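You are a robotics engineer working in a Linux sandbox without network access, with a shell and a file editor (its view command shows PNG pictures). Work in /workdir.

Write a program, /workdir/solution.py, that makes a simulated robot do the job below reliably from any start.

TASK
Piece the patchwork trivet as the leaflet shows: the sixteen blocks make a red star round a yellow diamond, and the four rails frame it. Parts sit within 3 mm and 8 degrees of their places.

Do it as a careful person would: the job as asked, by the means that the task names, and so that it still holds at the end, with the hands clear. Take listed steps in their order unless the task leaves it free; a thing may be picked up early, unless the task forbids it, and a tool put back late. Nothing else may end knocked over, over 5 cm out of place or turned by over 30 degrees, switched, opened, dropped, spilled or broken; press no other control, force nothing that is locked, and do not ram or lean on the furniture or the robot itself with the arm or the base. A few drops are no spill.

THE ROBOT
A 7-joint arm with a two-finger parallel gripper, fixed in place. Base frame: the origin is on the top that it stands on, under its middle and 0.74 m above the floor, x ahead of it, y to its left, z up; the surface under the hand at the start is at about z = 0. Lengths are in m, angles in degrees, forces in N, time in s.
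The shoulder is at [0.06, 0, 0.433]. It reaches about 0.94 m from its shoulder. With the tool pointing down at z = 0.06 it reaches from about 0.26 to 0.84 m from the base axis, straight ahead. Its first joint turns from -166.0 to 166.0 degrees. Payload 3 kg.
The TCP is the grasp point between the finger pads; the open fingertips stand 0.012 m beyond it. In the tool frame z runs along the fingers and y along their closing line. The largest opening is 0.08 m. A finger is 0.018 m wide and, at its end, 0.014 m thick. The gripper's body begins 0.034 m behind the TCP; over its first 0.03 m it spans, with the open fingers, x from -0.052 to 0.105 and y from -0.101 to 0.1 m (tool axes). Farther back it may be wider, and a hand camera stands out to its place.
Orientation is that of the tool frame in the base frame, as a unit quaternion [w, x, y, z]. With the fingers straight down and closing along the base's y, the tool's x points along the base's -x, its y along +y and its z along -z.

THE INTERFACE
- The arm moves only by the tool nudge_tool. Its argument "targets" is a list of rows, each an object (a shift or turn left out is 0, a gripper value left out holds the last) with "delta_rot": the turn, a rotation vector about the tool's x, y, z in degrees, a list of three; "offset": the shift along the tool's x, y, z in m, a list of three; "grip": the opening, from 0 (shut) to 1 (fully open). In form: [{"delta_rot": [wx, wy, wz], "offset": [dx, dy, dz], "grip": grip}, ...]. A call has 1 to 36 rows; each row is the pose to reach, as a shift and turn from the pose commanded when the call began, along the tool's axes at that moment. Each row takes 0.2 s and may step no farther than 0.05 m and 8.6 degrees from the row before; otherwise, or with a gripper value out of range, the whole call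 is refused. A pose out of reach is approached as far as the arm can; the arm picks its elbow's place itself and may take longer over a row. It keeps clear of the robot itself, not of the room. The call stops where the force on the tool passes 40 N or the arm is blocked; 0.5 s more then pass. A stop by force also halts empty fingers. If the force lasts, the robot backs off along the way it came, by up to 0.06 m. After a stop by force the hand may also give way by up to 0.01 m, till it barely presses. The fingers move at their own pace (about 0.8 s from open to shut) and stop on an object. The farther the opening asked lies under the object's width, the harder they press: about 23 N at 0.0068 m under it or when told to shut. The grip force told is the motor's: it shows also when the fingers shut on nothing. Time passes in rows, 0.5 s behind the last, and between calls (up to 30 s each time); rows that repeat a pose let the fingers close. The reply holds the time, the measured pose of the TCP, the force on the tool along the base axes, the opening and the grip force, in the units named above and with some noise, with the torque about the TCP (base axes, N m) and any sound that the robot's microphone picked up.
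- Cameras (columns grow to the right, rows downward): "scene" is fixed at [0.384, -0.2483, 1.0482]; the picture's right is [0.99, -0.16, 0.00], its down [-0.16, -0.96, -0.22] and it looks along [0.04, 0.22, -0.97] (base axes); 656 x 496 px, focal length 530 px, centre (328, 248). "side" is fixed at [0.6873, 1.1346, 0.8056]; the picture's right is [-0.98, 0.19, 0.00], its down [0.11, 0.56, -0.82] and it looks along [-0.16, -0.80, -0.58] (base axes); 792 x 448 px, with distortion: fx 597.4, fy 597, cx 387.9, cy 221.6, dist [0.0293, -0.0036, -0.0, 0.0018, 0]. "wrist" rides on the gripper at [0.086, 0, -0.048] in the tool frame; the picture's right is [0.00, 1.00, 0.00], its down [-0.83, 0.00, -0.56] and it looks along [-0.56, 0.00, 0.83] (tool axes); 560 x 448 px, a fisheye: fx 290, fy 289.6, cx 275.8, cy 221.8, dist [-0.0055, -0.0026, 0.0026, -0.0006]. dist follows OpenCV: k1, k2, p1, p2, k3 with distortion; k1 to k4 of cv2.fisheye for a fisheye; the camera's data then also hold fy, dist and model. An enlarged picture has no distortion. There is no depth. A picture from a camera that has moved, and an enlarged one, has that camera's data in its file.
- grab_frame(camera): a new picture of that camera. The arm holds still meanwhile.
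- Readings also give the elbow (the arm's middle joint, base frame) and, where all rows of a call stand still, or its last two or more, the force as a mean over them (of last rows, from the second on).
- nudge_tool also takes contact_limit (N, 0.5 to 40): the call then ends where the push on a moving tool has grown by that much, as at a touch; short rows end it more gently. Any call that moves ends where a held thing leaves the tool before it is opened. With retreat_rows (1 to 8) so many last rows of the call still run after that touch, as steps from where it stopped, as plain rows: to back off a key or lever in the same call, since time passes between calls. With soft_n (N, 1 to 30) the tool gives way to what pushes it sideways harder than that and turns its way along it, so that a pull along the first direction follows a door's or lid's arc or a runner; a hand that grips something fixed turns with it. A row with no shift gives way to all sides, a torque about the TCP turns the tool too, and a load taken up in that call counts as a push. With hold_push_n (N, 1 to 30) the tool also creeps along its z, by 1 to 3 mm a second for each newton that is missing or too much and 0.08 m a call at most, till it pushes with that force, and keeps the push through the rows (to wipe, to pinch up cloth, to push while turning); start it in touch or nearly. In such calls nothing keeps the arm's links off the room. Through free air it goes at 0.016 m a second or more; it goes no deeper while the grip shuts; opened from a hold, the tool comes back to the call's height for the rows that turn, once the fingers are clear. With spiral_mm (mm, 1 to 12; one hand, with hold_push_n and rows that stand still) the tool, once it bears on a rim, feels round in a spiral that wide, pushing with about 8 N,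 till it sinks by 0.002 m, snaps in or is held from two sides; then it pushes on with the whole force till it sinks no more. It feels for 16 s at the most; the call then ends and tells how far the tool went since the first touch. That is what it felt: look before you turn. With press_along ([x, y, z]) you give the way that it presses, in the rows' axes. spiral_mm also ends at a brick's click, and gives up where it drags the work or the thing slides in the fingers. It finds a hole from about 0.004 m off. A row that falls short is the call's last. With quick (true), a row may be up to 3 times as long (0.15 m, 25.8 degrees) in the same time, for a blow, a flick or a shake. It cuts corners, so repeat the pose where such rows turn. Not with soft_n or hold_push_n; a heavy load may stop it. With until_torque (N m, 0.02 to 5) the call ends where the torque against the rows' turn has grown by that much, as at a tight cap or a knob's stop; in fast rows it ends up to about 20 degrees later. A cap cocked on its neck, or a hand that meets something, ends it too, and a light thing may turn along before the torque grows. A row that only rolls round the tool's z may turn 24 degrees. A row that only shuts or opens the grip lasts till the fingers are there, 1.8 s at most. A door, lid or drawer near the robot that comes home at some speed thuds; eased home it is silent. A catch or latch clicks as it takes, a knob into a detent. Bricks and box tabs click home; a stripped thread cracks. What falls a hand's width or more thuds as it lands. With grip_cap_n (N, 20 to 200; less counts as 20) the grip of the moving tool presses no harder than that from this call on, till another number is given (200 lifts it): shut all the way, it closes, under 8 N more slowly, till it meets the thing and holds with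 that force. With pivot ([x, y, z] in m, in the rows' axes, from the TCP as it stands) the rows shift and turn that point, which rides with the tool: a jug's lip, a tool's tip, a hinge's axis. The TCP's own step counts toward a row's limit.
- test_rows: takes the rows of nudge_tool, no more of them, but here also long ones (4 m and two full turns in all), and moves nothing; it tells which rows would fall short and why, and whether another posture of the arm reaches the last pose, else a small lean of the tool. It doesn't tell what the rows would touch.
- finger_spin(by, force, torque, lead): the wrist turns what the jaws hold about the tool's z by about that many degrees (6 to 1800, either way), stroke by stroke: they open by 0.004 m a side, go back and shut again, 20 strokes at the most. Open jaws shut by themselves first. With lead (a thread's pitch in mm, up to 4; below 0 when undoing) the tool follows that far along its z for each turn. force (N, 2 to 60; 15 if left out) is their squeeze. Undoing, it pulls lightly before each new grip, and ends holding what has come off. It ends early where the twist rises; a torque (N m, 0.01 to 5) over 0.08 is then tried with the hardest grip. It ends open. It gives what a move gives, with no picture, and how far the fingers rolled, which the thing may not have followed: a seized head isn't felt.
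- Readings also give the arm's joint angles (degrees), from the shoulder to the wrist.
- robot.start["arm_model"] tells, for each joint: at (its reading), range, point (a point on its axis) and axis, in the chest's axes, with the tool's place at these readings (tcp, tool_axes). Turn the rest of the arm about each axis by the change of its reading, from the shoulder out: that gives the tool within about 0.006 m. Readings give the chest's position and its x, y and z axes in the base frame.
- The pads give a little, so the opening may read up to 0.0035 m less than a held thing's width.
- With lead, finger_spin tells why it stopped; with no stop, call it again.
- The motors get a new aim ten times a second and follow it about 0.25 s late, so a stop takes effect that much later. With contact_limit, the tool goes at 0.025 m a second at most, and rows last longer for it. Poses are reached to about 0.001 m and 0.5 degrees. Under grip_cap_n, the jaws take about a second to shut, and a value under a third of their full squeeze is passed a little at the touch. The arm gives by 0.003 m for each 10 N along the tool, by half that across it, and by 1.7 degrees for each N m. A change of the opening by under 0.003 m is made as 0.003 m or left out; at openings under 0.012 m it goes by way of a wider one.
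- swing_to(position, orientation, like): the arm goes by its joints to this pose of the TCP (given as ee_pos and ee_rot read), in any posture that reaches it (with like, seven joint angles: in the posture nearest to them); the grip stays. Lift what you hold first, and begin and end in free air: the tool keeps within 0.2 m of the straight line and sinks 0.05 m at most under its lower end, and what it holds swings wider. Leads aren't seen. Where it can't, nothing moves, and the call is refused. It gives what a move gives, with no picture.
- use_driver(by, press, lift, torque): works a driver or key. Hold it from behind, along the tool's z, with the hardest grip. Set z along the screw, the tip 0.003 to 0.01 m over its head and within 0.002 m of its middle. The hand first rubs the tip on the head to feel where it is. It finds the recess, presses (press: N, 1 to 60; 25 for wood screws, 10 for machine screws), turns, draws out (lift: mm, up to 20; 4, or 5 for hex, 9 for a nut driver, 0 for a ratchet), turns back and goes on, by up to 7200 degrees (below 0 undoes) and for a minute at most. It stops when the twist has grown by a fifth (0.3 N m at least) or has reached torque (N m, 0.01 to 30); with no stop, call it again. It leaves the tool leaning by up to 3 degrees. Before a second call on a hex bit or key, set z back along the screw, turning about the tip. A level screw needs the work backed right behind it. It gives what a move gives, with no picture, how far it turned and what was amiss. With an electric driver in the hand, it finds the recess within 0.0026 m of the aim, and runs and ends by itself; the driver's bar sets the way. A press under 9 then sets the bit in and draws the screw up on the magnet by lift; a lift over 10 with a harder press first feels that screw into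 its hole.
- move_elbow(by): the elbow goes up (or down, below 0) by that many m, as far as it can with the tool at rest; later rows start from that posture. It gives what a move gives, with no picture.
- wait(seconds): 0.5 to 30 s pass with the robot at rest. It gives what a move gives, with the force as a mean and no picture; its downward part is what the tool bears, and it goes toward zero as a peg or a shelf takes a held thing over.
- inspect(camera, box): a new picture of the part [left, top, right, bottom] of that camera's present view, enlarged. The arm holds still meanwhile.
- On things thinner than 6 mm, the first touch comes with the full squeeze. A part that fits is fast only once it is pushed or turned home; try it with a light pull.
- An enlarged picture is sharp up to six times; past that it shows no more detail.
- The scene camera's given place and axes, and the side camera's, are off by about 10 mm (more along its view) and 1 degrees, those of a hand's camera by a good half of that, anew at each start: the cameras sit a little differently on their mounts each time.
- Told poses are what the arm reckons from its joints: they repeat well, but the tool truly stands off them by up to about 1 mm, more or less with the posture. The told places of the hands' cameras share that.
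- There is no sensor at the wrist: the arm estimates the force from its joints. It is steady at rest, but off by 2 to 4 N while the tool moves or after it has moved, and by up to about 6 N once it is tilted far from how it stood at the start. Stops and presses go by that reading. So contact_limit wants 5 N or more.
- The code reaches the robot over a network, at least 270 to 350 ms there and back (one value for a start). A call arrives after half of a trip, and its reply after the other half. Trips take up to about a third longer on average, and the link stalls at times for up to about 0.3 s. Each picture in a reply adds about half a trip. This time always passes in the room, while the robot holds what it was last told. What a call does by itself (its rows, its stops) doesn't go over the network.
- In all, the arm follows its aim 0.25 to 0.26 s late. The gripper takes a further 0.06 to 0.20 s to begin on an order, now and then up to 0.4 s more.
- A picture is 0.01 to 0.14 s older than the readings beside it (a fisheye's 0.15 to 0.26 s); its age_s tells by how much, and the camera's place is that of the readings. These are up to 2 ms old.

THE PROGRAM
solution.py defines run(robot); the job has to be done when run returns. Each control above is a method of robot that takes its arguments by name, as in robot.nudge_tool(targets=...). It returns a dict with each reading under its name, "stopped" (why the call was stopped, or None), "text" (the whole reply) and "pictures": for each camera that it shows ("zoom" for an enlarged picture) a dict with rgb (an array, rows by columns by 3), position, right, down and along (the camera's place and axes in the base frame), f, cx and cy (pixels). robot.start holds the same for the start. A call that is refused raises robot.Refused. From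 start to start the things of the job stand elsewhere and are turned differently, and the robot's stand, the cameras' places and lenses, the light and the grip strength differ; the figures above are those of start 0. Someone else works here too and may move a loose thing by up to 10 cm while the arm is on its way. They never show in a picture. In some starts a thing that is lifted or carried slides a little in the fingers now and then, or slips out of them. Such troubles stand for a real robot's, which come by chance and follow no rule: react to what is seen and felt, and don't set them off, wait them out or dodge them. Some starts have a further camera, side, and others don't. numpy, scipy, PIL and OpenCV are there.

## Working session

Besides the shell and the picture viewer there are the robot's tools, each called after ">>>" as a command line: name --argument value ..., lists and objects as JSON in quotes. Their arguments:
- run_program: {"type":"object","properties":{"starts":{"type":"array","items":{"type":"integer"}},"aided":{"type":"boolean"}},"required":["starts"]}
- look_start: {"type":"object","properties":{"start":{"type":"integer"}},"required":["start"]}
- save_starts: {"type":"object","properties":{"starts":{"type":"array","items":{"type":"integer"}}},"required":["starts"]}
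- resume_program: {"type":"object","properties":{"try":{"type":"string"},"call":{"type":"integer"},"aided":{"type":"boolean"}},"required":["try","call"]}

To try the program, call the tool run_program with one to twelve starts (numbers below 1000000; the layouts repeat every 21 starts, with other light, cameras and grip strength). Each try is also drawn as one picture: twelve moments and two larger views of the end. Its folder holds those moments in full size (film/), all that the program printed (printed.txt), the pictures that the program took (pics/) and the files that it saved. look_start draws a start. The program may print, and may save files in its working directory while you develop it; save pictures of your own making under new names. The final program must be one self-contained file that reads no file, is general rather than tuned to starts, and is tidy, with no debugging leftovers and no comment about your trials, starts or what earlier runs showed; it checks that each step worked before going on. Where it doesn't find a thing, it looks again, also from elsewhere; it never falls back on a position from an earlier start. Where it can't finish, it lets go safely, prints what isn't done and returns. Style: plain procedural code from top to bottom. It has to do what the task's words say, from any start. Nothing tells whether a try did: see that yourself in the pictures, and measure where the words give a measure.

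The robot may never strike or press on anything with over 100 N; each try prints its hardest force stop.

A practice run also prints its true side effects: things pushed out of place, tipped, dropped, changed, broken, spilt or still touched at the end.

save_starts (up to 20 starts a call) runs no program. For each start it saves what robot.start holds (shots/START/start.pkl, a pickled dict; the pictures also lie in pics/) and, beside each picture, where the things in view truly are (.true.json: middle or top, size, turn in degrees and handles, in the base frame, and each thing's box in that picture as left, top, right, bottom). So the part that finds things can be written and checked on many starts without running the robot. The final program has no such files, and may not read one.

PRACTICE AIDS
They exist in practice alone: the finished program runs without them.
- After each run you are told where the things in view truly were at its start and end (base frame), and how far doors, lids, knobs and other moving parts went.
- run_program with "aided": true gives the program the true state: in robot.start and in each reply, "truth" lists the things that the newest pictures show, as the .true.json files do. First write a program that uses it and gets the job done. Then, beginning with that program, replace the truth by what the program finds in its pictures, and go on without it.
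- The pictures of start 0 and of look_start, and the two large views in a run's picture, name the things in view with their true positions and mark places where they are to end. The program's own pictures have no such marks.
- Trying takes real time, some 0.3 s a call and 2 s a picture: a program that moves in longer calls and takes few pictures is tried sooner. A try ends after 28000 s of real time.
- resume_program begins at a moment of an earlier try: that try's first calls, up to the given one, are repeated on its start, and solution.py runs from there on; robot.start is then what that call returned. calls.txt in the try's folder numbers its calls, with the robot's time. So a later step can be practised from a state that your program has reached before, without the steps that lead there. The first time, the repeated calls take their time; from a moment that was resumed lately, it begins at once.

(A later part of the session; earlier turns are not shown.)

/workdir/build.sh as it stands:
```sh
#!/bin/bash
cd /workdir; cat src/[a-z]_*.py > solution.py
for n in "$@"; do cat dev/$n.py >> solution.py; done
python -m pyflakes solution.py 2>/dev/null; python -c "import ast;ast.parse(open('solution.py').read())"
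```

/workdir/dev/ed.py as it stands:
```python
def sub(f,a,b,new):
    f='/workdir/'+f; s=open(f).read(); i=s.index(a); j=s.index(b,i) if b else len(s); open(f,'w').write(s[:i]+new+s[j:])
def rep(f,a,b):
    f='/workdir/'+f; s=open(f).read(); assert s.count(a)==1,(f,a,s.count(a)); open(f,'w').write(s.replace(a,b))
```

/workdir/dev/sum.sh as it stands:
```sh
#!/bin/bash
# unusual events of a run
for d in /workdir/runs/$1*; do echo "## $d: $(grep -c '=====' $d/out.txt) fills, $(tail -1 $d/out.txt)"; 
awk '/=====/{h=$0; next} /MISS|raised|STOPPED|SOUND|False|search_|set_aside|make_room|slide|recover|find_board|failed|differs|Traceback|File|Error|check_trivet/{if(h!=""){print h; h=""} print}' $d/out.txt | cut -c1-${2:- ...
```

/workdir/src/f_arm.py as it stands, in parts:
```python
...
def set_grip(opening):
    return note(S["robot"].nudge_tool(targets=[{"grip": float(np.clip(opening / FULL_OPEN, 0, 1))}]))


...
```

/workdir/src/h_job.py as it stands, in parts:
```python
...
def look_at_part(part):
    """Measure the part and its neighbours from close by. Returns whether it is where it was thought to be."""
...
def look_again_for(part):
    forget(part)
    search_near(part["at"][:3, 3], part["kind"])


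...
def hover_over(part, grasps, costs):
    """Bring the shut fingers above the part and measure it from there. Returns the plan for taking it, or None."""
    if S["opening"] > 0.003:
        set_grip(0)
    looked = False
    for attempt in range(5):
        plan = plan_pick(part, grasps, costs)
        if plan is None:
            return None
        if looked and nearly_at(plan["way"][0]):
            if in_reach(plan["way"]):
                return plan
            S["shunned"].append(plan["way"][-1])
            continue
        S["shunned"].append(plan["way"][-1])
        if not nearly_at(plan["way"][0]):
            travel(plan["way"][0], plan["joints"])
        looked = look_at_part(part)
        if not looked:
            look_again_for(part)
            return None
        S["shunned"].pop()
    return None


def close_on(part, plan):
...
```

View /workdir/tmp/a.png

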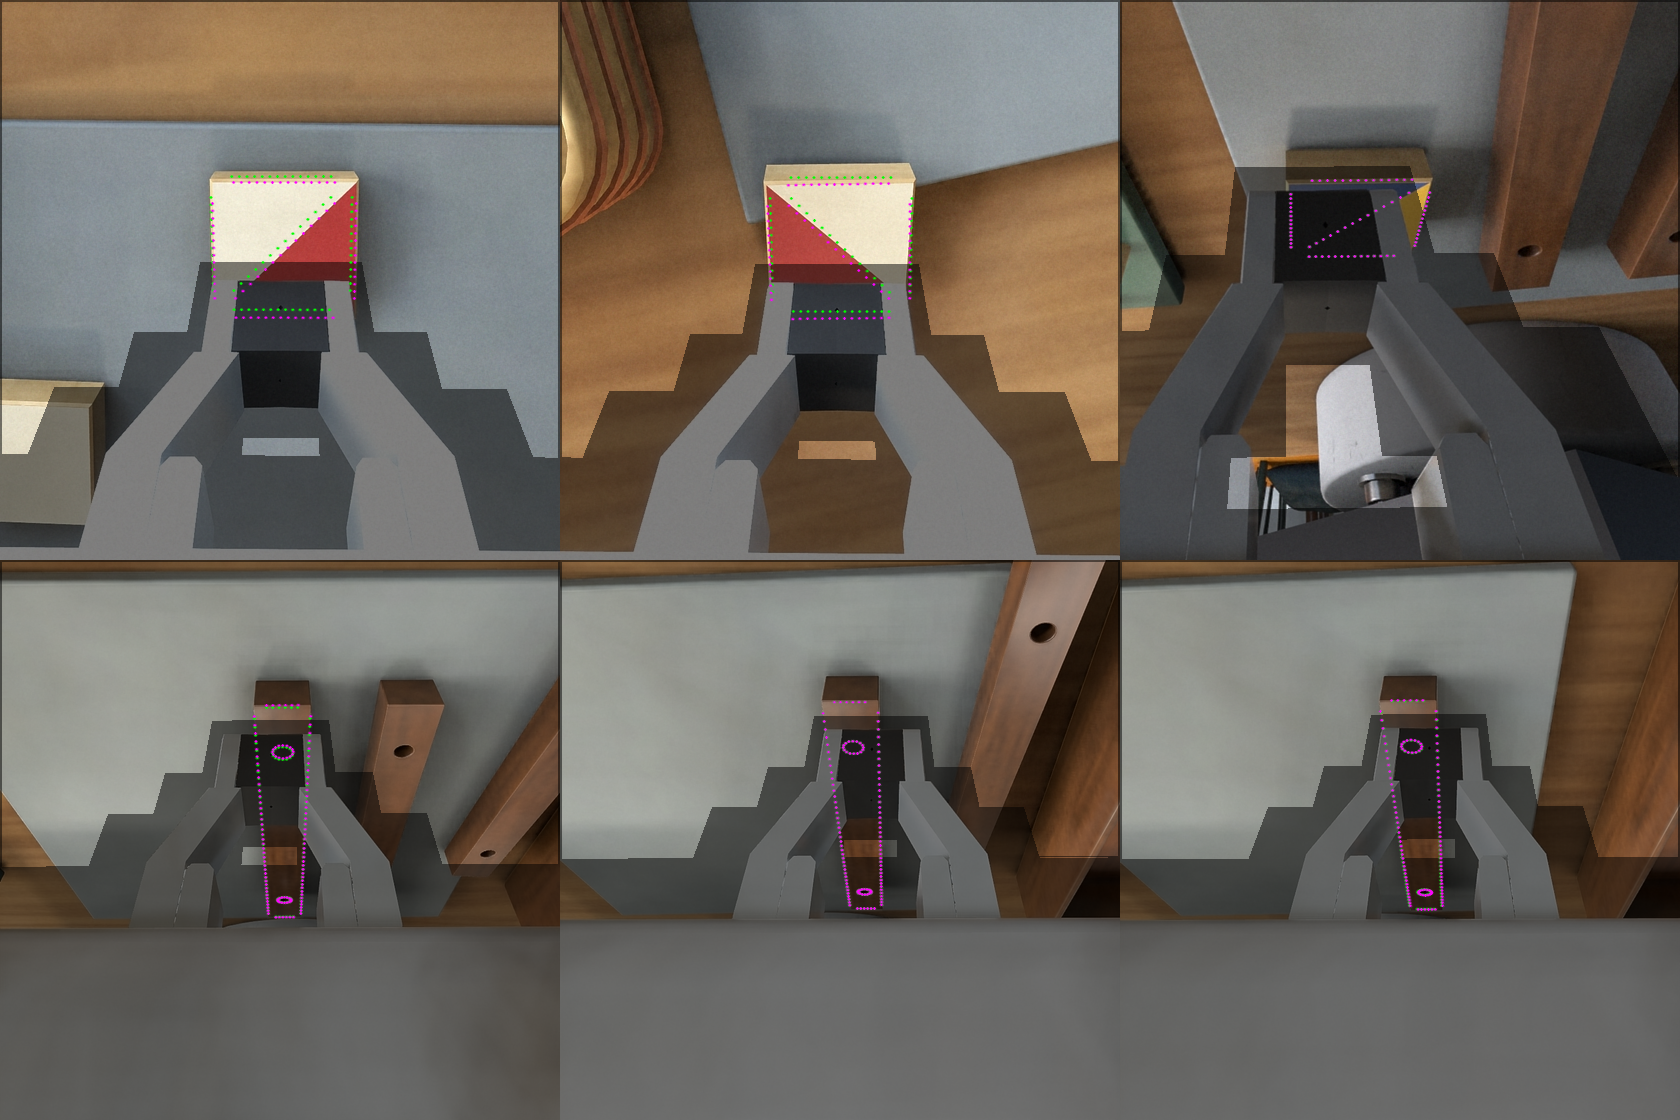

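```bash
cd /workdir && python - <<'E'
exec(open('/workdir/dev/ed.py').read())
rep('src/h_job.py','''        looked = look_at_part(part)
        if not looked:
            look_again_for(part)
''','''        looked = look_at_part(part)
        if not looked:  # the shut fingers may hide it
            set_grip(plan["width"] + plan["gap"])
            looked = look_at_part(part)
            set_grip(0)
        if not looked:
            look_again_for(part)
''')
E
./build.sh shim
```

```text
(no output)
```

>>> run_program --starts '[47,35,29,46,40]'

```text
start 47: the program ran to its end; ended at 1181 s after 707 calls; force stops 2, the hardest at 40 N; side effects: none; picture: runs/023_start47/film.png
truly, at the start (base frame, m): trivet backboard middle [0.263, 0.216, 0.013], turned -173.0 degrees; cream quilt block middle [0.348, 0.6, 0.015], turned 179.0 degrees; red and cream quilt block middle [0.031, 0.431, 0.007], turned 50.0 degrees; red and cream quilt block middle [0.273, 0.6, 0.015], turned -180.0 degrees; cream quilt block middle [0.273, 0.43, 0.015], turned -87.0 degrees; red and cream quilt block middle [0.423, 0.515, 0.015], turned 1.0 degrees; blue and yellow quilt block middle [0.264, 0.01, 0.015], turned 6.0 degrees; blue and yellow quilt block middle [0.431, 0.63, 0.015], turned 96.0 degrees; red and cream quilt block middle [0.276, 0.541, 0.015], turned 92.0 degrees; red and cream quilt block middle [0.348, 0.515, 0.015], turned 87.0 degrees; blue and yellow quilt block middle [0.339, 0.014, 0.015], turned 93.0 degrees; blue and yellow quilt block middle [0.199, 0.005, 0.015], turned 0.0 degrees; red and cream quilt block middle [0.423, 0.43, 0.015], turned -179.0 degrees; cream quilt block middle [0.414, 0.017, 0.015], turned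 -177.0 degrees; red and cream quilt block middle [0.337, 0.393, 0.015], turned 4.0 degrees; red and cream quilt block middle [0.153, 0.62, 0.013], turned -103.0 degrees
truly, at the end (base frame, m): trivet backboard middle [0.268, 0.239, 0.013], turned -172.0 degrees; cream quilt block middle [0.209, 0.162, 0.018], turned -83.0 degrees; red and cream quilt block middle [0.299, 0.173, 0.018], turned -172.0 degrees; red and cream quilt block middle [0.254, 0.168, 0.018], turned -83.0 degrees; cream quilt block middle [0.328, 0.316, 0.018], turned -82.0 degrees; red and cream quilt block middle [0.196, 0.253, 0.018], turned -172.0 degrees; blue and yellow quilt block middle [0.242, 0.259, 0.018], turned -81.0 degrees; blue and yellow quilt block middle [0.248, 0.213, 0.018], turned 7.0 degrees; red and cream quilt block middle [0.236, 0.304, 0.018], turned 8.0 degrees; red and cream quilt block middle [0.282, 0.311, 0.018], turned 97.0 degrees; blue and yellow quilt block middle [0.288, 0.265, 0.018], turned -173.0 degrees; blue and yellow quilt block middle [0.294, 0.219, 0.018], turned 98.0 degrees; red and cream quilt block middle [0.34, 0.225, 0.018], turned 7.0 degrees; cream quilt block middle [0.345, 0.179, 0.018], turned -172.0 degrees; red and cream quilt block middle [0.333, 0.271, 0.018], turned -83.0 degrees; red and cream quilt block middle [0.203, 0.208, 0.018], turned 98.0 degrees
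Trouble with a blue part: the held thing left the tool; the commanded pose is now the measured one
Trouble with a blue part: the held thing left the tool; the commanded pose is now the measured one
Trouble with a red part: the held thing left the tool; the commanded pose is now the measured one
Trouble with a red part: the held thing left the tool; the commanded pose is now the measured one
The trivet is pieced.

start 35: the program ran to its end; ended at 1491 s after 893 calls; force stops 0; side effects: none; picture: runs/023_start35/film.png
truly, at the start (base frame, m): trivet backboard middle [0.403, -0.021, 0.013], turned -135.0 degrees; cream quilt block middle [0.705, 0.214, 0.015], turned 134.0 degrees; red and cream quilt block middle [0.299, 0.32, 0.007], turned -32.0 degrees; red and cream quilt block middle [0.652, 0.267, 0.015], turned 135.0 degrees; cream quilt block middle [0.532, 0.147, 0.015], turned -132.0 degrees; red and cream quilt block middle [0.722, 0.068, 0.015], turned 116.0 degrees; blue and yellow quilt block middle [0.229, -0.129, 0.015], turned -42.0 degrees; blue and yellow quilt block middle [0.746, 0.169, 0.015], turned -51.0 degrees; red and cream quilt block middle [0.592, 0.207, 0.015], turned 46.0 degrees; red and cream quilt block middle [0.645, 0.154, 0.015], turned 42.0 degrees; blue and yellow quilt block middle [0.282, -0.182, 0.015], turned 45.0 degrees; blue and yellow quilt block middle [0.197, -0.067, 0.015], turned 61.0 degrees; red and cream quilt block middle [0.607, 0.002, 0.015], turned 134.0 degrees; cream quilt block middle [0.46, -0.177, 0.007], turned -137.0 degrees; red and cream quilt block middle [0.585, 0.094, 0.015], turned -137.0 degrees; red and cream quilt block middle [0.469, 0.182, 0.015], turned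 -23.0 degrees
truly, at the end (base frame, m): trivet backboard middle [0.403, -0.022, 0.013], turned -135.0 degrees; cream quilt block middle [0.306, -0.022, 0.018], turned 134.0 degrees; red and cream quilt block middle [0.371, 0.044, 0.018], turned 135.0 degrees; red and cream quilt block middle [0.338, 0.01, 0.018], turned 44.0 degrees; cream quilt block middle [0.403, -0.119, 0.018], turned 135.0 degrees; red and cream quilt block middle [0.338, -0.054, 0.018], turned -135.0 degrees; blue and yellow quilt block middle [0.371, -0.022, 0.018], turned -45.0 degrees; blue and yellow quilt block middle [0.404, 0.01, 0.018], turned -135.0 degrees; red and cream quilt block middle [0.37, -0.087, 0.018], turned 135.0 degrees; red and cream quilt block middle [0.436, 0.043, 0.018], turned -46.0 degrees; blue and yellow quilt block middle [0.436, -0.022, 0.018], turned 136.0 degrees; blue and yellow quilt block middle [0.403, -0.055, 0.018], turned 45.0 degrees; red and cream quilt block middle [0.468, -0.055, 0.018], turned -136.0 degrees; cream quilt block middle [0.501, -0.022, 0.018], turned -45.0 degrees; red and cream quilt block middle [0.469, 0.01, 0.018], turned 45.0 degrees; red and cream quilt block middle [0.435, -0.087, 0.018], turned -45.0 degrees
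Trouble with a blue part: the held thing left the tool; the commanded pose is now the measured one
Trouble with a cream part: the held thing left the tool; the commanded pose is now the measured one
Trouble with a cream part: the held thing left the tool; the commanded pose is now the measured one
The trivet is pieced.

start 29: the program ran to its end; ended at 1039 s after 614 calls; force stops 1, the hardest at 40 N; side effects: none; picture: runs/023_start29/film.png
truly, at the start (base frame, m): trivet backboard middle [0.501, 0.016, 0.013], turned 144.0 degrees; cream quilt block middle [0.776, 0.284, 0.015], turned 134.0 degrees; red and cream quilt block middle [0.415, 0.394, 0.007], turned 74.0 degrees; red and cream quilt block middle [0.723, 0.337, 0.015], turned 135.0 degrees; cream quilt block middle [0.569, 0.212, 0.015], turned 20.0 degrees; red and cream quilt block middle [0.769, 0.171, 0.015], turned -44.0 degrees; blue and yellow quilt block middle [0.304, -0.082, 0.015], turned -43.0 degrees; blue and yellow quilt block middle [0.854, 0.247, 0.015], turned -55.0 degrees; red and cream quilt block middle [0.648, 0.313, 0.015], turned -77.0 degrees; red and cream quilt block middle [0.716, 0.224, 0.015], turned 42.0 degrees; blue and yellow quilt block middle [0.356, -0.136, 0.015], turned 44.0 degrees; blue and yellow quilt block middle [0.252, -0.028, 0.015], turned -43.0 degrees; red and cream quilt block middle [0.709, 0.111, 0.015], turned 136.0 degrees; cream quilt block middle [0.435, -0.195, 0.015], turned -129.0 degrees; red and cream quilt block middle [0.656, 0.164, 0.015], turned -137.0 degrees; red and cream quilt block middle [0.608, 0.38, 0.015], turned -60.0 degrees
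truly, at the end (base frame, m): trivet backboard middle [0.487, 0.036, 0.013], turned 145.0 degrees; cream quilt block middle [0.471, 0.132, 0.018], turned 54.0 degrees; red and cream quilt block middle [0.444, 0.094, 0.018], turned 145.0 degrees; red and cream quilt block middle [0.418, 0.057, 0.018], turned 55.0 degrees; cream quilt block middle [0.584, 0.052, 0.018], turned 55.0 degrees; red and cream quilt block middle [0.467, -0.034, 0.018], turned 146.0 degrees; blue and yellow quilt block middle [0.482, 0.068, 0.018], turned -124.0 degrees; blue and yellow quilt block middle [0.455, 0.03, 0.018], turned -34.0 degrees; red and cream quilt block middle [0.508, 0.106, 0.018], turned -35.0 degrees; red and cream quilt block middle [0.545, 0.079, 0.018], turned 55.0 degrees; blue and yellow quilt block middle [0.519, 0.042, 0.018], turned 146.0 degrees; blue and yellow quilt block middle [0.493, 0.004, 0.018], turned 56.0 degrees; red and cream quilt block middle [0.53, -0.023, 0.018], turned -34.0 degrees; cream quilt block middle [0.504, -0.06, 0.018], turned -125.0 degrees; red and cream quilt block middle [0.557, 0.015, 0.018], turned -125.0 degrees; red and cream quilt block middle [0.429, -0.008, 0.018], turned -125.0 degrees
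The trivet is pieced.

start 46: the program ran to its end; ended at 1038 s after 638 calls; force stops 0; side effects: none; picture: runs/023_start46/film.png
truly, at the start (base frame, m): trivet backboard middle [0.536, 0.048, 0.013], turned -132.0 degrees; cream quilt block middle [0.811, 0.32, 0.015], turned 134.0 degrees; red and cream quilt block middle [0.644, 0.398, 0.015], turned -137.0 degrees; red and cream quilt block middle [0.752, 0.39, 0.015], turned 43.0 degrees; cream quilt block middle [0.6, 0.224, 0.015], turned -176.0 degrees; red and cream quilt block middle [0.787, 0.193, 0.015], turned 76.0 degrees; blue and yellow quilt block middle [0.34, -0.028, 0.015], turned -40.0 degrees; blue and yellow quilt block middle [0.872, 0.225, 0.015], turned -131.0 degrees; red and cream quilt block middle [0.698, 0.313, 0.015], turned 46.0 degrees; red and cream quilt block middle [0.751, 0.26, 0.015], turned 42.0 degrees; blue and yellow quilt block middle [0.394, -0.08, 0.015], turned 47.0 degrees; blue and yellow quilt block middle [0.297, 0.048, 0.015], turned -126.0 degrees; red and cream quilt block middle [0.739, 0.129, 0.015], turned -167.0 degrees; cream quilt block middle [0.449, -0.131, 0.015], turned 137.0 degrees; red and cream quilt block middle [0.691, 0.2, 0.015], turned -137.0 degrees; red and cream quilt block middle [0.705, 0.426, 0.015], turned -47.0 degrees
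truly, at the end (base frame, m): trivet backboard middle [0.515, 0.083, 0.013], turned -131.0 degrees; cream quilt block middle [0.418, 0.078, 0.018], turned 139.0 degrees; red and cream quilt block middle [0.453, 0.047, 0.018], turned -131.0 degrees; red and cream quilt block middle [0.449, 0.112, 0.018], turned 48.0 degrees; cream quilt block middle [0.613, 0.09, 0.018], turned -131.0 degrees; red and cream quilt block middle [0.553, 0.021, 0.018], turned -41.0 degrees; blue and yellow quilt block middle [0.518, 0.051, 0.018], turned 49.0 degrees; blue and yellow quilt block middle [0.483, 0.082, 0.018], turned -42.0 degrees; red and cream quilt block middle [0.544, 0.15, 0.018], turned -41.0 degrees; red and cream quilt block middle [0.487, 0.017, 0.018], turned 138.0 degrees; blue and yellow quilt block middle [0.549, 0.086, 0.018], turned 139.0 degrees; blue and yellow quilt block middle [0.513, 0.116, 0.018], turned -132.0 degrees; red and cream quilt block middle [0.579, 0.12, 0.018], turned 48.0 degrees; cream quilt block middle [0.522, -0.014, 0.018], turned 139.0 degrees; red and cream quilt block middle [0.583, 0.055, 0.018], turned -131.0 degrees; red and cream quilt block middle [0.478, 0.146, 0.018], turned 138.0 degrees
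The trivet is pieced.

start 40: the program ran to its end; ended at 942 s after 599 calls; force stops 0; side effects: none; picture: runs/023_start40/film.png
truly, at the start (base frame, m): trivet backboard middle [0.394, -0.056, 0.013], turned 41.0 degrees; cream quilt block middle [0.67, 0.178, 0.015], turned 134.0 degrees; red and cream quilt block middle [0.512, 0.403, 0.007], turned 4.0 degrees; red and cream quilt block middle [0.632, 0.247, 0.015], turned -108.0 degrees; cream quilt block middle [0.497, 0.111, 0.015], turned -132.0 degrees; red and cream quilt block middle [0.686, 0.059, 0.015], turned -121.0 degrees; blue and yellow quilt block middle [0.217, -0.189, 0.015], turned -128.0 degrees; blue and yellow quilt block middle [0.723, 0.125, 0.015], turned 133.0 degrees; red and cream quilt block middle [0.582, 0.192, 0.015], turned 173.0 degrees; red and cream quilt block middle [0.609, 0.09, 0.015], turned 48.0 degrees; blue and yellow quilt block middle [0.265, -0.226, 0.015], turned 45.0 degrees; blue and yellow quilt block middle [0.189, -0.11, 0.015], turned -35.0 degrees; red and cream quilt block middle [0.603, 0.005, 0.015], turned 136.0 degrees; cream quilt block middle [0.318, -0.279, 0.015], turned 135.0 degrees; red and cream quilt block middle [0.55, 0.058, 0.015], turned -137.0 degrees; red and cream quilt block middle [0.409, 0.352, 0.007], turned 32.0 degrees
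truly, at the end (base frame, m): trivet backboard middle [0.394, -0.055, 0.013], turned 41.0 degrees; cream quilt block middle [0.297, -0.049, 0.018], turned -50.0 degrees; red and cream quilt block middle [0.366, 0.012, 0.018], turned 130.0 degrees; red and cream quilt block middle [0.332, -0.018, 0.018], turned 41.0 degrees; cream quilt block middle [0.491, -0.061, 0.018], turned -139.0 degrees; red and cream quilt block middle [0.431, 0.007, 0.018], turned -49.0 degrees; blue and yellow quilt block middle [0.362, -0.053, 0.018], turned -49.0 degrees; blue and yellow quilt block middle [0.396, -0.023, 0.018], turned -138.0 degrees; red and cream quilt block middle [0.357, -0.118, 0.018], turned 131.0 degrees; red and cream quilt block middle [0.461, -0.027, 0.018], turned 41.0 degrees; blue and yellow quilt block middle [0.427, -0.057, 0.018], turned 130.0 degrees; blue and yellow quilt block middle [0.393, -0.087, 0.018], turned 40.0 degrees; red and cream quilt block middle [0.423, -0.122, 0.018], turned -49.0 degrees; cream quilt block middle [0.388, -0.152, 0.018], turned 131.0 degrees; red and cream quilt block middle [0.456, -0.092, 0.018], turned -139.0 degrees; red and cream quilt block middle [0.328, -0.083, 0.018], turned -140.0 degrees
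The trivet is pieced.
```

```bash
cd /workdir && dev/sum.sh 023_start47 190 70; dev/sum.sh 023_start29 190 40
```

```text
## /workdir/runs/023_start47: 20 fills, 1374| 1181 END
  87|   87 find_board_again 
  94|   94 find_board_again -> (263.8 214.8 11.4 y6.9 t0.0)
 115|   94 fill ('=========', 0, 'cream')
 144|  124 set_aside (275.4 5.8 65.9 y179.3 t39.8)
 159|  138 set_aside -> ('(95.5 376.8 74.9 y-120.4 t39.8)', 'blue', '(88.9 365.4 13.5 y-120.2 t0.0)')
 340|  305 fill ('=========', 5, 'blue')
 344|  309 posture differs [  2.  30.   0. 159.  -0.  -9.  90.] [  0.  30.   6. 158.  19.  -9.  74.]
 378|  339 fill ('=========', 6, 'blue')
 396|  358 STOPPED the held thing left the tool; the commanded pose is now the measured one (243.2 265.2 70.8 y-135.6 t0.4) [-0.5, 0.5, 0.4]
 396|  358 swing raised RuntimeError('the held thing left the tool; the commanded pose is now the measured one')
 396|  358 travel failed the held thing left the tool; the commanded pose is now the measured one (289.4 194.6 68.0 y-83.0 t0.0) [ 40.  29.   0. 165.  -0. -14. -57.]
 396|  358 lower_onto_seat raised RuntimeError('the held thing left the tool; the commanded pose is now the measured one')
 396|  358 recover (243.2 265.2 70.8 y-135.6 t0.4)
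 397|  359 search_near (('blue',), array([243.1, 265.4,  70.8]))
 400|  362 search_near -> ('v42', ['blue(236.1 267.9 31.0 y-107.1 t13.5)'])
 400|  362 find_board_again 
 406|  366 find_board_again -> (264.0 214.7 11.4 y-83.2 t0.0)
 441|  394 set_aside (236.9 272.8 94.3 y69.5 t15.7)
 457|  407 set_aside -> ('(63.9 344.5 74.4 y89.9 t12.3)', 'blue', '(64.1 339.3 14.1 y-90.1 t0.0)')
 577|  520 fill ('=========', 9, 'blue')
 597|  542 swing raised Refused('it found no way there; nothing moved')
 623|  566 fill ('=========', 10, 'blue')
 647|  590 STOPPED the held thing left the tool; the commanded pose is now the measured one (312.1 465.4 77.5 y-116.7 t19.7) [-0.6, 0.6, 2.3]
 647|  590 swing raised RuntimeError('the held thing left the tool; the commanded pose is now the measured one')
 647|  590 travel failed the held thing left the tool; the commanded pose is now the measured one (242.8 189.5 68.6 y-172.9 t12.0) [ 54.  27.   3. 159.  73.   8. -24.]
 647|  590 lower_onto_seat raised RuntimeError('the held thing left the tool; the commanded pose is now the measured one')
 647|  590 recover (312.1 465.4 77.5 y-116.7 t19.7)
 648|  591 search_near (('blue',), array([312.5, 466.1,  77.5]))
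 650|  593 search_near -> ('v60', ['blue(297.6 493.5 22.0 y-102.4 t4.4)'])
 700|  636 fill ('=========', 11, 'red')
 728|  665 STOPPED the held thing left the tool; the commanded pose is now the measured one (253.2 150.1 68.2 y11.8 t0.7) [0.0, 1.2, -0.8]
 728|  665 swing raised RuntimeError('the held thing left the tool; the commanded pose is now the measured one')
 728|  665 travel failed the held thing left the tool; the commanded pose is now the measured one (249.5 144.2 68.2 y7.1 t0.0) [ 54.  31.  -3. 151. 142.   3.  82.]
 728|  665 lower_onto_seat raised RuntimeError('the held thing left the tool; the commanded pose is now the measured one')
 728|  665 recover (253.2 150.1 68.2 y11.8 t0.7)
 729|  666 search_near (('red',), array([253.2, 150.3,  68.1]))
 736|  676 search_near -> ('v65', ['red(244.3 147.0 22.5 y106.2 t7.5)'])
 736|  676 find_board_again 
 743|  683 find_board_again -> (263.5 214.9 11.4 y-83.0 t0.0)
 751|  689 look_at_part -> (False, 'v68', '(244.3 147.0 22.5 y106.2 t7.5)', '0.48')
 759|  696 look_at_part -> (False, 'v70', '(255.3 152.7 39.6 y103.1 t0.0)', '0.17')
 778|  714 set_aside (255.4 152.9 100.4 y-167.3 t39.9)
 793|  727 set_aside -> ('(63.5 340.0 74.4 y-89.7 t39.9)', 'red', '(63.2 339.5 14.2 y-179.8 t0.0)')
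 811|  749 STOPPED the held thing left the tool; the commanded pose is now the measured one (117.3 356.7 72.8 y54.3 t1.3) [-0.1, -0.2, -0.9]
 811|  749 swing raised RuntimeError('the held thing left the tool; the commanded pose is now the measured one')
 811|  749 travel failed the held thing left the tool; the commanded pose is now the measured one (248.7 143.6 68.0 y7.0 t0.0) [ 55.  31.  -4. 151. 142.   3.  82.]
 811|  749 lower_onto_seat raised RuntimeError('the held thing left the tool; the commanded pose is now the measured one')
 811|  749 recover (117.3 356.7 72.8 y54.3 t1.3)
 812|  751 search_near (('red',), array([117. , 356.6,  72.8]))
 815|  752 search_near -> ('v73', ['red(104.6 353.4 15.4 y150.8 t0.0)'])
 904|  828 fill ('=========', 13, 'red')
 904|  828 make_room [np.float64(5.2), np.float64(0.8), np.float64(0.9), np.float64(inf), np.float64(2.1)]
 910|  828 slide_board (array([ 3.5, 24.8,  0. ]), '(335.5 319.2 27.4 y-106.8 t0.0)')
 946|  849 find_board_again 
 951|  853 find_board_again -> (268.2 238.1 11.4 y-82.5 t0.0)
 951|  853 make_room -> (268.2 238.1 11.4 y-82.5 t0.0)
 996|  896 fill ('=========', 14, 'red')
 997|  896 make_room [np.float64(5.0), np.float64(0.8), np.float64(0.8), np.float64(4.9), np.float64(1.8)]
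1005|  896 make_room -> (268.3 237.8 11.4 y-82.6 t0.0)
1016|  910 look_at_part -> (False, 'v86', '(151.4 619.9 17.2 y79.3 t0.0)', '0.22')
1052|  948 fill ('=========', 15, 'cream')
1053|  948 make_room [np.float64(5.2), np.float64(0.8), np.float64(0.8), np.float64(4.9), np.float64(1.8)]
1059|  948 make_room -> (268.3 237.6 11.4 y-82.5 t0.0)
1071|  964 STOPPED stopped in row 7: the force on the tool passed its limit at 40 N (the readings are from after the stop); the commanded pose is now the measured one (348.6 591.5 36.5 y-91.
1105|  992 fill ('=========', 16, 'rail')
1105|  992 make_room [np.float64(0.8), np.float64(0.8), np.float64(4.9), np.float64(1.8)]
1107|  992 make_room -> (268.7 237.6 11.4 y-82.6 t0.0)
1170| 1039 fill ('=========', 17, 'rail')
1170| 1039 make_room [np.float64(0.8), np.float64(4.9), np.float64(1.8)]
1172| 1039 make_room -> (268.8 237.4 11.4 y-82.4 t0.0)
## /workdir/runs/023_start29: 20 fills, 1240| 1039 END
  73|   70 find_board_again 
  79|   75 find_board_again -> (499.0 15.3 11.2 y53.7 t0.0)
 142|  121 fill ('=========', 1, 'red')
 172|  150 set_aside (307.7 -37.5 66.1 y136.8 t30.1)
 185|  163 set_aside -> ('(447.4 238.0 75.1 y-150.0 t29.8)', 'blue', '(449.1 239.5 14.2 y-150.0 t0.0)')
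 513|  465 fill ('=========', 9, 'blue')
 519|  472 pick -> (False, 0.0, '(265.1 -91.1 83.6 y42.3 t0.2)', None)
 532|  483 look_at_part -> (False, 'v53', '(302.1 -83.7 21.9 y137.3 t0.0)', '0.22')
 535|  486 look_at_part -> (False, 'v54', '(302.1 -83.7 21.9 y137.3 t0.0)', '0.22')
 536|  488 search_near (('blue',), array([302.1, -83.7,  21.9]))
 552|  506 search_near -> ('v57', ['blue(272.2 -84.8 22.5 y132.6 t0.0)', 'rail(280.1 -156.7 21.2 y-46.0 t0.0)'])
 552|  506 pick -> (False, 0.0, '(402.9 -141.5 260.9 y-30.2 t0.1)', None)
 599|  551 fill ('=========', 10, 'blue')
 623|  574 set_aside (842.8 239.1 81.7 y34.9 t15.2)
 642|  590 set_aside -> ('(436.0 233.2 74.8 y30.0 t15.0)', 'blue', '(448.6 239.9 14.5 y119.9 t0.0)')
 891|  814 fill ('=========', 16, 'rail')
 892|  814 make_room [np.float64(inf), np.float64(0.8), np.float64(1.0), np.float64(0.8)]
 897|  814 slide_board (array([-15.7,  19.5,   0. ]), '(472.4 138.9 27.2 y120.1 t0.0)')
 938|  835 find_board_again 
 943|  841 find_board_again -> (485.9 34.4 11.2 y-125.2 t0.0)
 943|  841 make_room -> (485.9 34.4 11.2 y-125.2 t0.0)
 953|  851 STOPPED stopped in row 5: the force on the tool passed its limit at 40 N (the readings are from after the stop); the commanded pose is now the measured one (279.9 -154.5 36.3 y134
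1064|  933 fill ('=========', 18, 'rail')
1068|  938 posture differs [ -57.   30.   -1.  160.   -2.  -10. -190.] [ -54.   30.   -7.  159.  -22.  -10. -173.]
1089|  958 posture differs [ 14.  30.  -0. 158.  -0.  -8. -40.] [ 14.  30.   4. 158.  16.  -8. -53.]
1111|  967 sink_swaying -> ('MISS', '(394.5 83.9 43.3 y-125.1 t0.3)', [-3.5, -1.5, 3.3])
1156|  989 fill ('=========', 19, 'rail')
1239| 1038 check_trivet -> ('v97', [1, 1, 1, 1, 1, 1, 1, 1, 1, 1, 1, 1, 1, 1, 1, 1, 1, 1, 1, 1])
```

```bash
cd /workdir && cat dev/ends.py; python dev/ends.py 023_start47 023_start35 023_start29 023_start46 023_start40
```

```text
exec(open('/workdir/dev/lib.py').read())
# the last look at the trivet of each run
import os
ims=[]
for d in sorted(sum((glob.glob(f'/workdir/runs/{r}*') for r in sys.argv[1:]),[])):
    V=views_of(os.path.basename(d)+'/../'+os.path.basename(d)) if 0 else None
    V=[]
    with open(d+'/views.pkl','rb') as f:
        while True:
            try: V.append(pickle.load(f))
            except EOFError: break
    e=[e for e in V if e['by']=='view_from_above'][-1]
    v=load(e)
    im,_=plan_view(v,raised(S['board'],0.012),0.135,0.00075)
    im=np.ascontiguousarray(im[::-1]); cv2.putText(im,os.path.basename(d),(4,14),0,0.5,(255,255,255),1)
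    ims.append(im)
show(ims,4)
```

View /workdir/tmp/a.png

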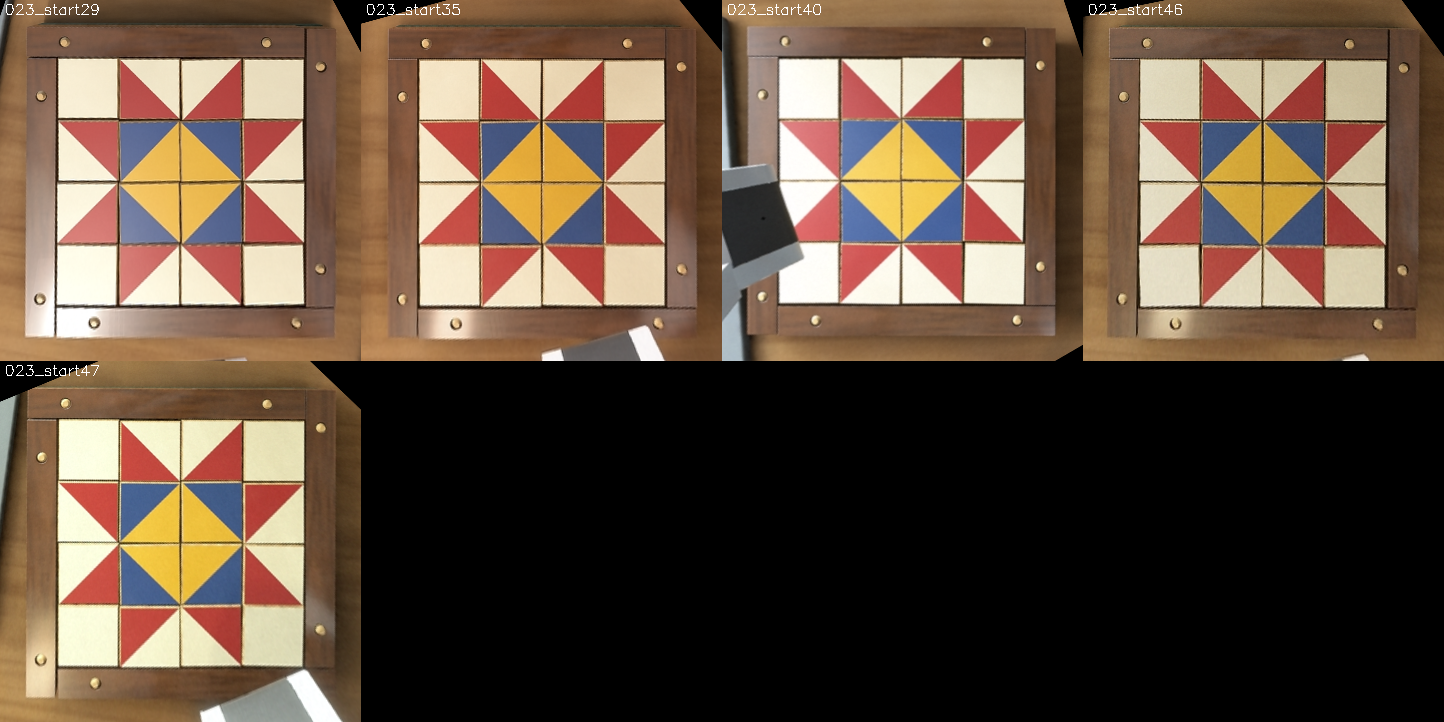

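```bash
cd /workdir && dev/sum.sh 023_start35 150 200 | grep -v 'swing raised\|travel failed\|lower_onto_seat raised\|find_board_again $\|posture differs' | head -120
```

```text
## /workdir/runs/023_start35: 20 fills, 1691| 1491 END
  82|   75 find_board_again -> (403.0 -22.0 11.3 y45.1 t0.0)
 110|   75 fill ('=========', 0, 'cream')
 139|  107 set_aside (251.1 -94.9 66.9 y151.3 t40.0)
 155|  122 set_aside -> ('(327.6 -398.1 75.5 y59.9 t40.1)', 'blue', '(328.1 -397.7 14.1 y149.9 t0.0)')
 551|  495 fill ('=========', 10, 'blue')
 571|  517 STOPPED the held thing left the tool; the commanded pose is now the measured one (248.7 -108.7 82.9 y-41.5 t2.3) [1.7, 3.8, 0.1]
 571|  517 recover (248.7 -108.7 82.9 y-41.5 t2.3)
 571|  518 search_near (('blue',), array([ 248.5, -109.6,   82.2]))
 575|  522 search_near -> ('v55', ['blue(239.9 -116.9 22.0 y138.0 t0.0)', 'rail(208.7 -203.0 21.8 y-44.5 t0.0)'])
 790|  724 fill ('=========', 15, 'cream')
 808|  744 STOPPED the held thing left the tool; the commanded pose is now the measured one (639.1 183.4 79.8 y-166.7 t10.3) [0.8, 0.6, -0.4]
 808|  744 recover (639.1 183.4 79.8 y-166.7 t10.3)
 809|  746 search_near (('cream',), array([640.1, 186. ,  79.8]))
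 812|  748 search_near -> ('v72', ['cream(651.5 202.9 22.0 y17.4 t0.0)'])
 922|  827 lower_onto_seat -> (False, '(305.7 -21.7 67.7 y-135.3 t0.3)', '(-0.5 0.2 35.7 y90.1 t0.4)')
 922|  827 set_aside (305.7 -21.7 67.7 y-135.3 t0.3)
 940|  844 set_aside -> ('(353.3 202.0 76.1 y-30.0 t0.4)', 'cream', '(354.0 202.8 14.5 y150.1 t0.0)')
 969|  870 STOPPED the held thing left the tool; the commanded pose is now the measured one (306.1 -21.9 68.6 y-169.4 t0.3) [-1.6, 1.3, 0.7]
 969|  870 recover (306.1 -21.9 68.6 y-169.4 t0.3)
 970|  872 search_near (('cream',), array([306. , -21.9,  68.6]))
 986|  890 search_near -> ('v99', [])
 987|  890 search_everywhere cream
 992|  896 find_board_again -> (403.0 -22.0 11.3 y-134.9 t0.0)
1036|  926 search_near (('cream',), array([403. , -22. ,  11.3]))
1054|  950 search_near -> ('v118', [])
1054|  950 search_near (('cream',), array([ 184.8, -205. ,    0. ]))
1076|  977 search_near -> ('v121', ['rail(173.0 -239.5 22.0 y-44.6 t0.0)'])
1076|  977 search_near (('cream',), array([279.8, -96.3,   0. ]))
1098| 1004 search_near -> ('v124', ['rail(209.0 -203.7 22.0 y-44.6 t0.0)'])
1098| 1004 search_near (('cream',), array([  65.6, -239.9,    0. ]))
1118| 1028 search_near -> ('v127', ['rail(173.0 -239.5 22.0 y-44.6 t0.0)', 'rail(101.3 -312.8 21.9 y-44.6 t0.0)'])
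1118| 1028 search_near (('cream',), array([275.1, 106.5,   0. ]))
1124| 1035 search_near -> ('v128', ['cream(299.1 -17.5 21.8 y25.3 t4.4)'])
1124| 1035 search_everywhere -> ra(101 -313 22) ra(173 -239 22) ra(137 -276 21) ra(209 -204 22) cr(299 -18 22)
1138| 1049 look_at_part -> (False, 'v129', '(299.1 -17.5 21.8 y25.3 t4.4)', '0.55')
1140| 1051 look_at_part -> (False, 'v130', '(299.1 -17.5 21.8 y25.3 t4.4)', '0.55')
1142| 1053 search_near (('cream',), array([299.1, -17.5,  21.8]))
1166| 1083 search_near -> ('v133', [])
1166| 1083 pick -> (False, 0.0, '(415.0 -17.5 260.6 y0.0 t0.2)', None)
1167| 1083 search_everywhere cream
1173| 1088 find_board_again -> (402.9 -22.0 11.3 y-134.9 t0.0)
1228| 1118 search_near (('cream',), array([402.9, -22. ,  11.3]))
1246| 1138 search_near -> ('v151', ['cream(302.4 -7.3 36.0 y28.3 t9.6)'])
1246| 1138 search_everywhere -> ra(102 -313 22) ra(173 -240 22) ra(137 -276 21) ra(208 -204 22) cr(302 -7 36)
1253| 1144 look_at_part -> (False, 'v152', '(302.4 -7.3 36.0 y28.3 t9.6)', '0.26')
1256| 1146 look_at_part -> (False, 'v153', '(302.4 -7.3 36.0 y28.3 t9.6)', '0.26')
1257| 1149 search_near (('cream',), array([302.4,  -7.3,  36. ]))
1285| 1181 search_near -> ('v156', ['cream(294.2 -6.8 21.4 y26.1 t3.7)'])
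1285| 1181 pick -> (False, 0.0, '(418.4 -7.4 261.2 y-0.0 t0.2)', None)
1292| 1190 find_board_again -> (402.9 -22.4 11.3 y-135.0 t0.0)
1324| 1211 set_aside (311.3 -4.1 98.6 y-151.2 t33.9)
1338| 1224 set_aside -> ('(320.0 203.0 77.8 y179.8 t50.1)', 'cream', '(303.8 202.2 13.5 y-0.1 t0.0)')
1405| 1284 fill ('=========', 16, 'rail')
1466| 1327 fill ('=========', 17, 'rail')
1526| 1372 fill ('=========', 18, 'rail')
1581| 1415 sink_swaying -> ('MISS', '(366.0 86.7 44.0 y45.2 t0.5)', [0.2, 1.5, -1.1])
1624| 1436 fill ('=========', 19, 'rail')
1690| 1490 check_trivet -> ('v185', [1, 1, 1, 1, 1, 1, 1, 1, 1, 1, 1, 1, 1, 1, 1, 1, 1, 1, 1, 1])
```

```bash
cd /workdir && dev/sum.sh 023_start46 150 40 | grep -v 'posture differs'; dev/sum.sh 023_start40 150 40 | grep -v 'posture differs'; dev/sum.sh 023_start47 170 200 | tail -12
```

```text
## /workdir/runs/023_start46: 20 fills, 1261| 1038 END
  77|   70 find_board_again 
  83|   75 find_board_again -> (535.4 46.6 11.6 y47.7 t0.0)
 250|  225 fill ('=========', 4, 'red')
 293|  262 let_go -> (False, 'v37')
 293|  262 find_board_again 
 301|  267 find_board_again -> (535.3 46.3 11.6 y-132.4 t0.0)
 301|  267 search_near (('red',), array([598.8,  81.8,  25.6]))
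 304|  269 search_near -> ('v40', ['red(605.1 81.5 32.5 y-132.2 t0.0)'])
 304|  269 find_board_again 
 312|  275 find_board_again -> (535.3 46.3 11.6 y-132.3 t0.0)
 335|  295 set_aside (599.6 81.0 87.5 y-42.3 t0.0)
 349|  306 set_aside -> ('(435.2 221.2 75.1 y-30.0 t0.2)', 'red', '(435.6 221.8 14.6 y-120.0 t0.0)')
 596|  533 fill ('=========', 10, 'blue')
 624|  559 set_aside (866.3 223.2 83.5 y3.9 t30.0)
 640|  575 set_aside -> ('(438.3 249.5 74.9 y-134.7 t30.0)', 'blue', '(435.8 246.4 14.4 y-89.8 t0.0)')
 837|  758 fill ('=========', 15, 'cream')
 857|  780 set_aside (807.7 314.5 81.3 y-136.4 t12.1)
 876|  795 set_aside -> ('(454.4 243.1 74.7 y-149.9 t12.0)', 'cream', '(460.5 246.6 14.8 y30.1 t0.0)')
 911|  826 fill ('=========', 16, 'rail')
 911|  826 make_room [np.float64(inf), np.float64(0.8), np.float64(0.8), np.float64(0.8)]
 914|  826 slide_board (array([-23.1,  36.3,   0. ]), '(522.4 172.1 27.6 y-66.2 t0.0)')
 966|  845 find_board_again 
 972|  851 find_board_again -> (514.8 82.1 11.6 y-131.5 t0.0)
 972|  851 make_room -> (514.8 82.1 11.6 y-131.5 t0.0)
1104|  940 fill ('=========', 18, 'rail')
1174|  990 fill ('=========', 19, 'rail')
1260| 1036 check_trivet -> ('v98', [1, 1, 1, 1, 1, 1, 1, 1, 1, 1, 1, 1, 1, 1, 1, 1, 1, 1, 1, 1])
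## /workdir/runs/023_start40: 20 fills, 1136|  942 END
  77|   73 find_board_again 
  83|   78 find_board_again -> (394.6 -56.9 11.5 y41.3 t0.0)
 104|   78 fill ('=========', 0, 'cream')
 133|  107 set_aside (237.1 -151.9 66.9 y145.6 t40.1)
 148|  120 set_aside -> ('(320.2 192.8 75.8 y-150.4 t39.9)', 'blue', '(319.4 192.8 14.1 y-150.2 t0.0)')
 367|  325 fill ('=========', 6, 'blue')
 526|  473 fill ('=========', 10, 'blue')
 546|  495 swing raised Refused('it found no way there; nothing moved')
 686|  624 fill ('=========', 14, 'red')
 720|  641 close_on -> (False, '(632.1 247.0 22.8 y71.6 t0.0)')
 721|  643 find_board_again 
 728|  649 find_board_again -> (394.9 -56.4 11.5 y-138.8 t0.0)
 728|  649 search_near (('red',), array([632.1, 247. ,  22.8]))
 732|  654 search_near -> ('v70', ['red(632.3 246.9 22.0 y71.4 t4.6)', 'cream(670.9 177.1 21.5 y43.5 t0.0)'])
 732|  654 pick -> (False, 0.0575, '(632.7 247.4 189.6 y-150.0 t19.9)', None)
 817|  732 fill ('=========', 16, 'rail')
1037|  878 fill ('=========', 19, 'rail')
1080|  913 sink_swaying -> ('MISS', '(324.7 -133.0 44.3 y131.2 t0.1)', [-0.5, 0.4, -0.1])
1135|  940 check_trivet -> ('v94', [1, 1, 1, 1, 1, 1, 1, 1, 1, 1, 1, 1, 1, 1, 1, 1, 1, 1, 1, 1])
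1107|  992 make_room -> (268.7 237.6 11.4 y-82.6 t0.0)
1170| 1039 fill ('=========', 17, 'rail')
1170| 1039 make_room [np.float64(0.8), np.float64(4.9), np.float64(1.8)]
1172| 1039 make_room -> (268.8 237.4 11.4 y-82.4 t0.0)
1180| 1048 posture differs [ -12.   30.    0.  160.    1.  -10. -195.] [  -9.   31.   -8.  159.  -24.  -10. -175.]
1250| 1086 fill ('=========', 18, 'rail')
1251| 1086 make_room [np.float64(4.9), np.float64(1.8)]
1252| 1086 make_room -> (268.3 237.8 11.4 y-82.6 t0.0)
1263| 1098 STOPPED stopped in row 6: the force on the tool passed its limit at 40 N (the readings are from after the stop); the commanded pose is now the measured one (36
1313| 1132 fill ('=========', 19, 'rail')
1318| 1139 posture differs [-42.  26.   0. 164.  -0. -10. -45.] [-45.  26.   6. 164.  15. -10. -56.]
1373| 1179 check_trivet -> ('v105', [1, 1, 1, 1, 1, 1, 1, 1, 1, 1, 1, 1, 1, 1, 1, 1, 1, 1, 1, 1])
```

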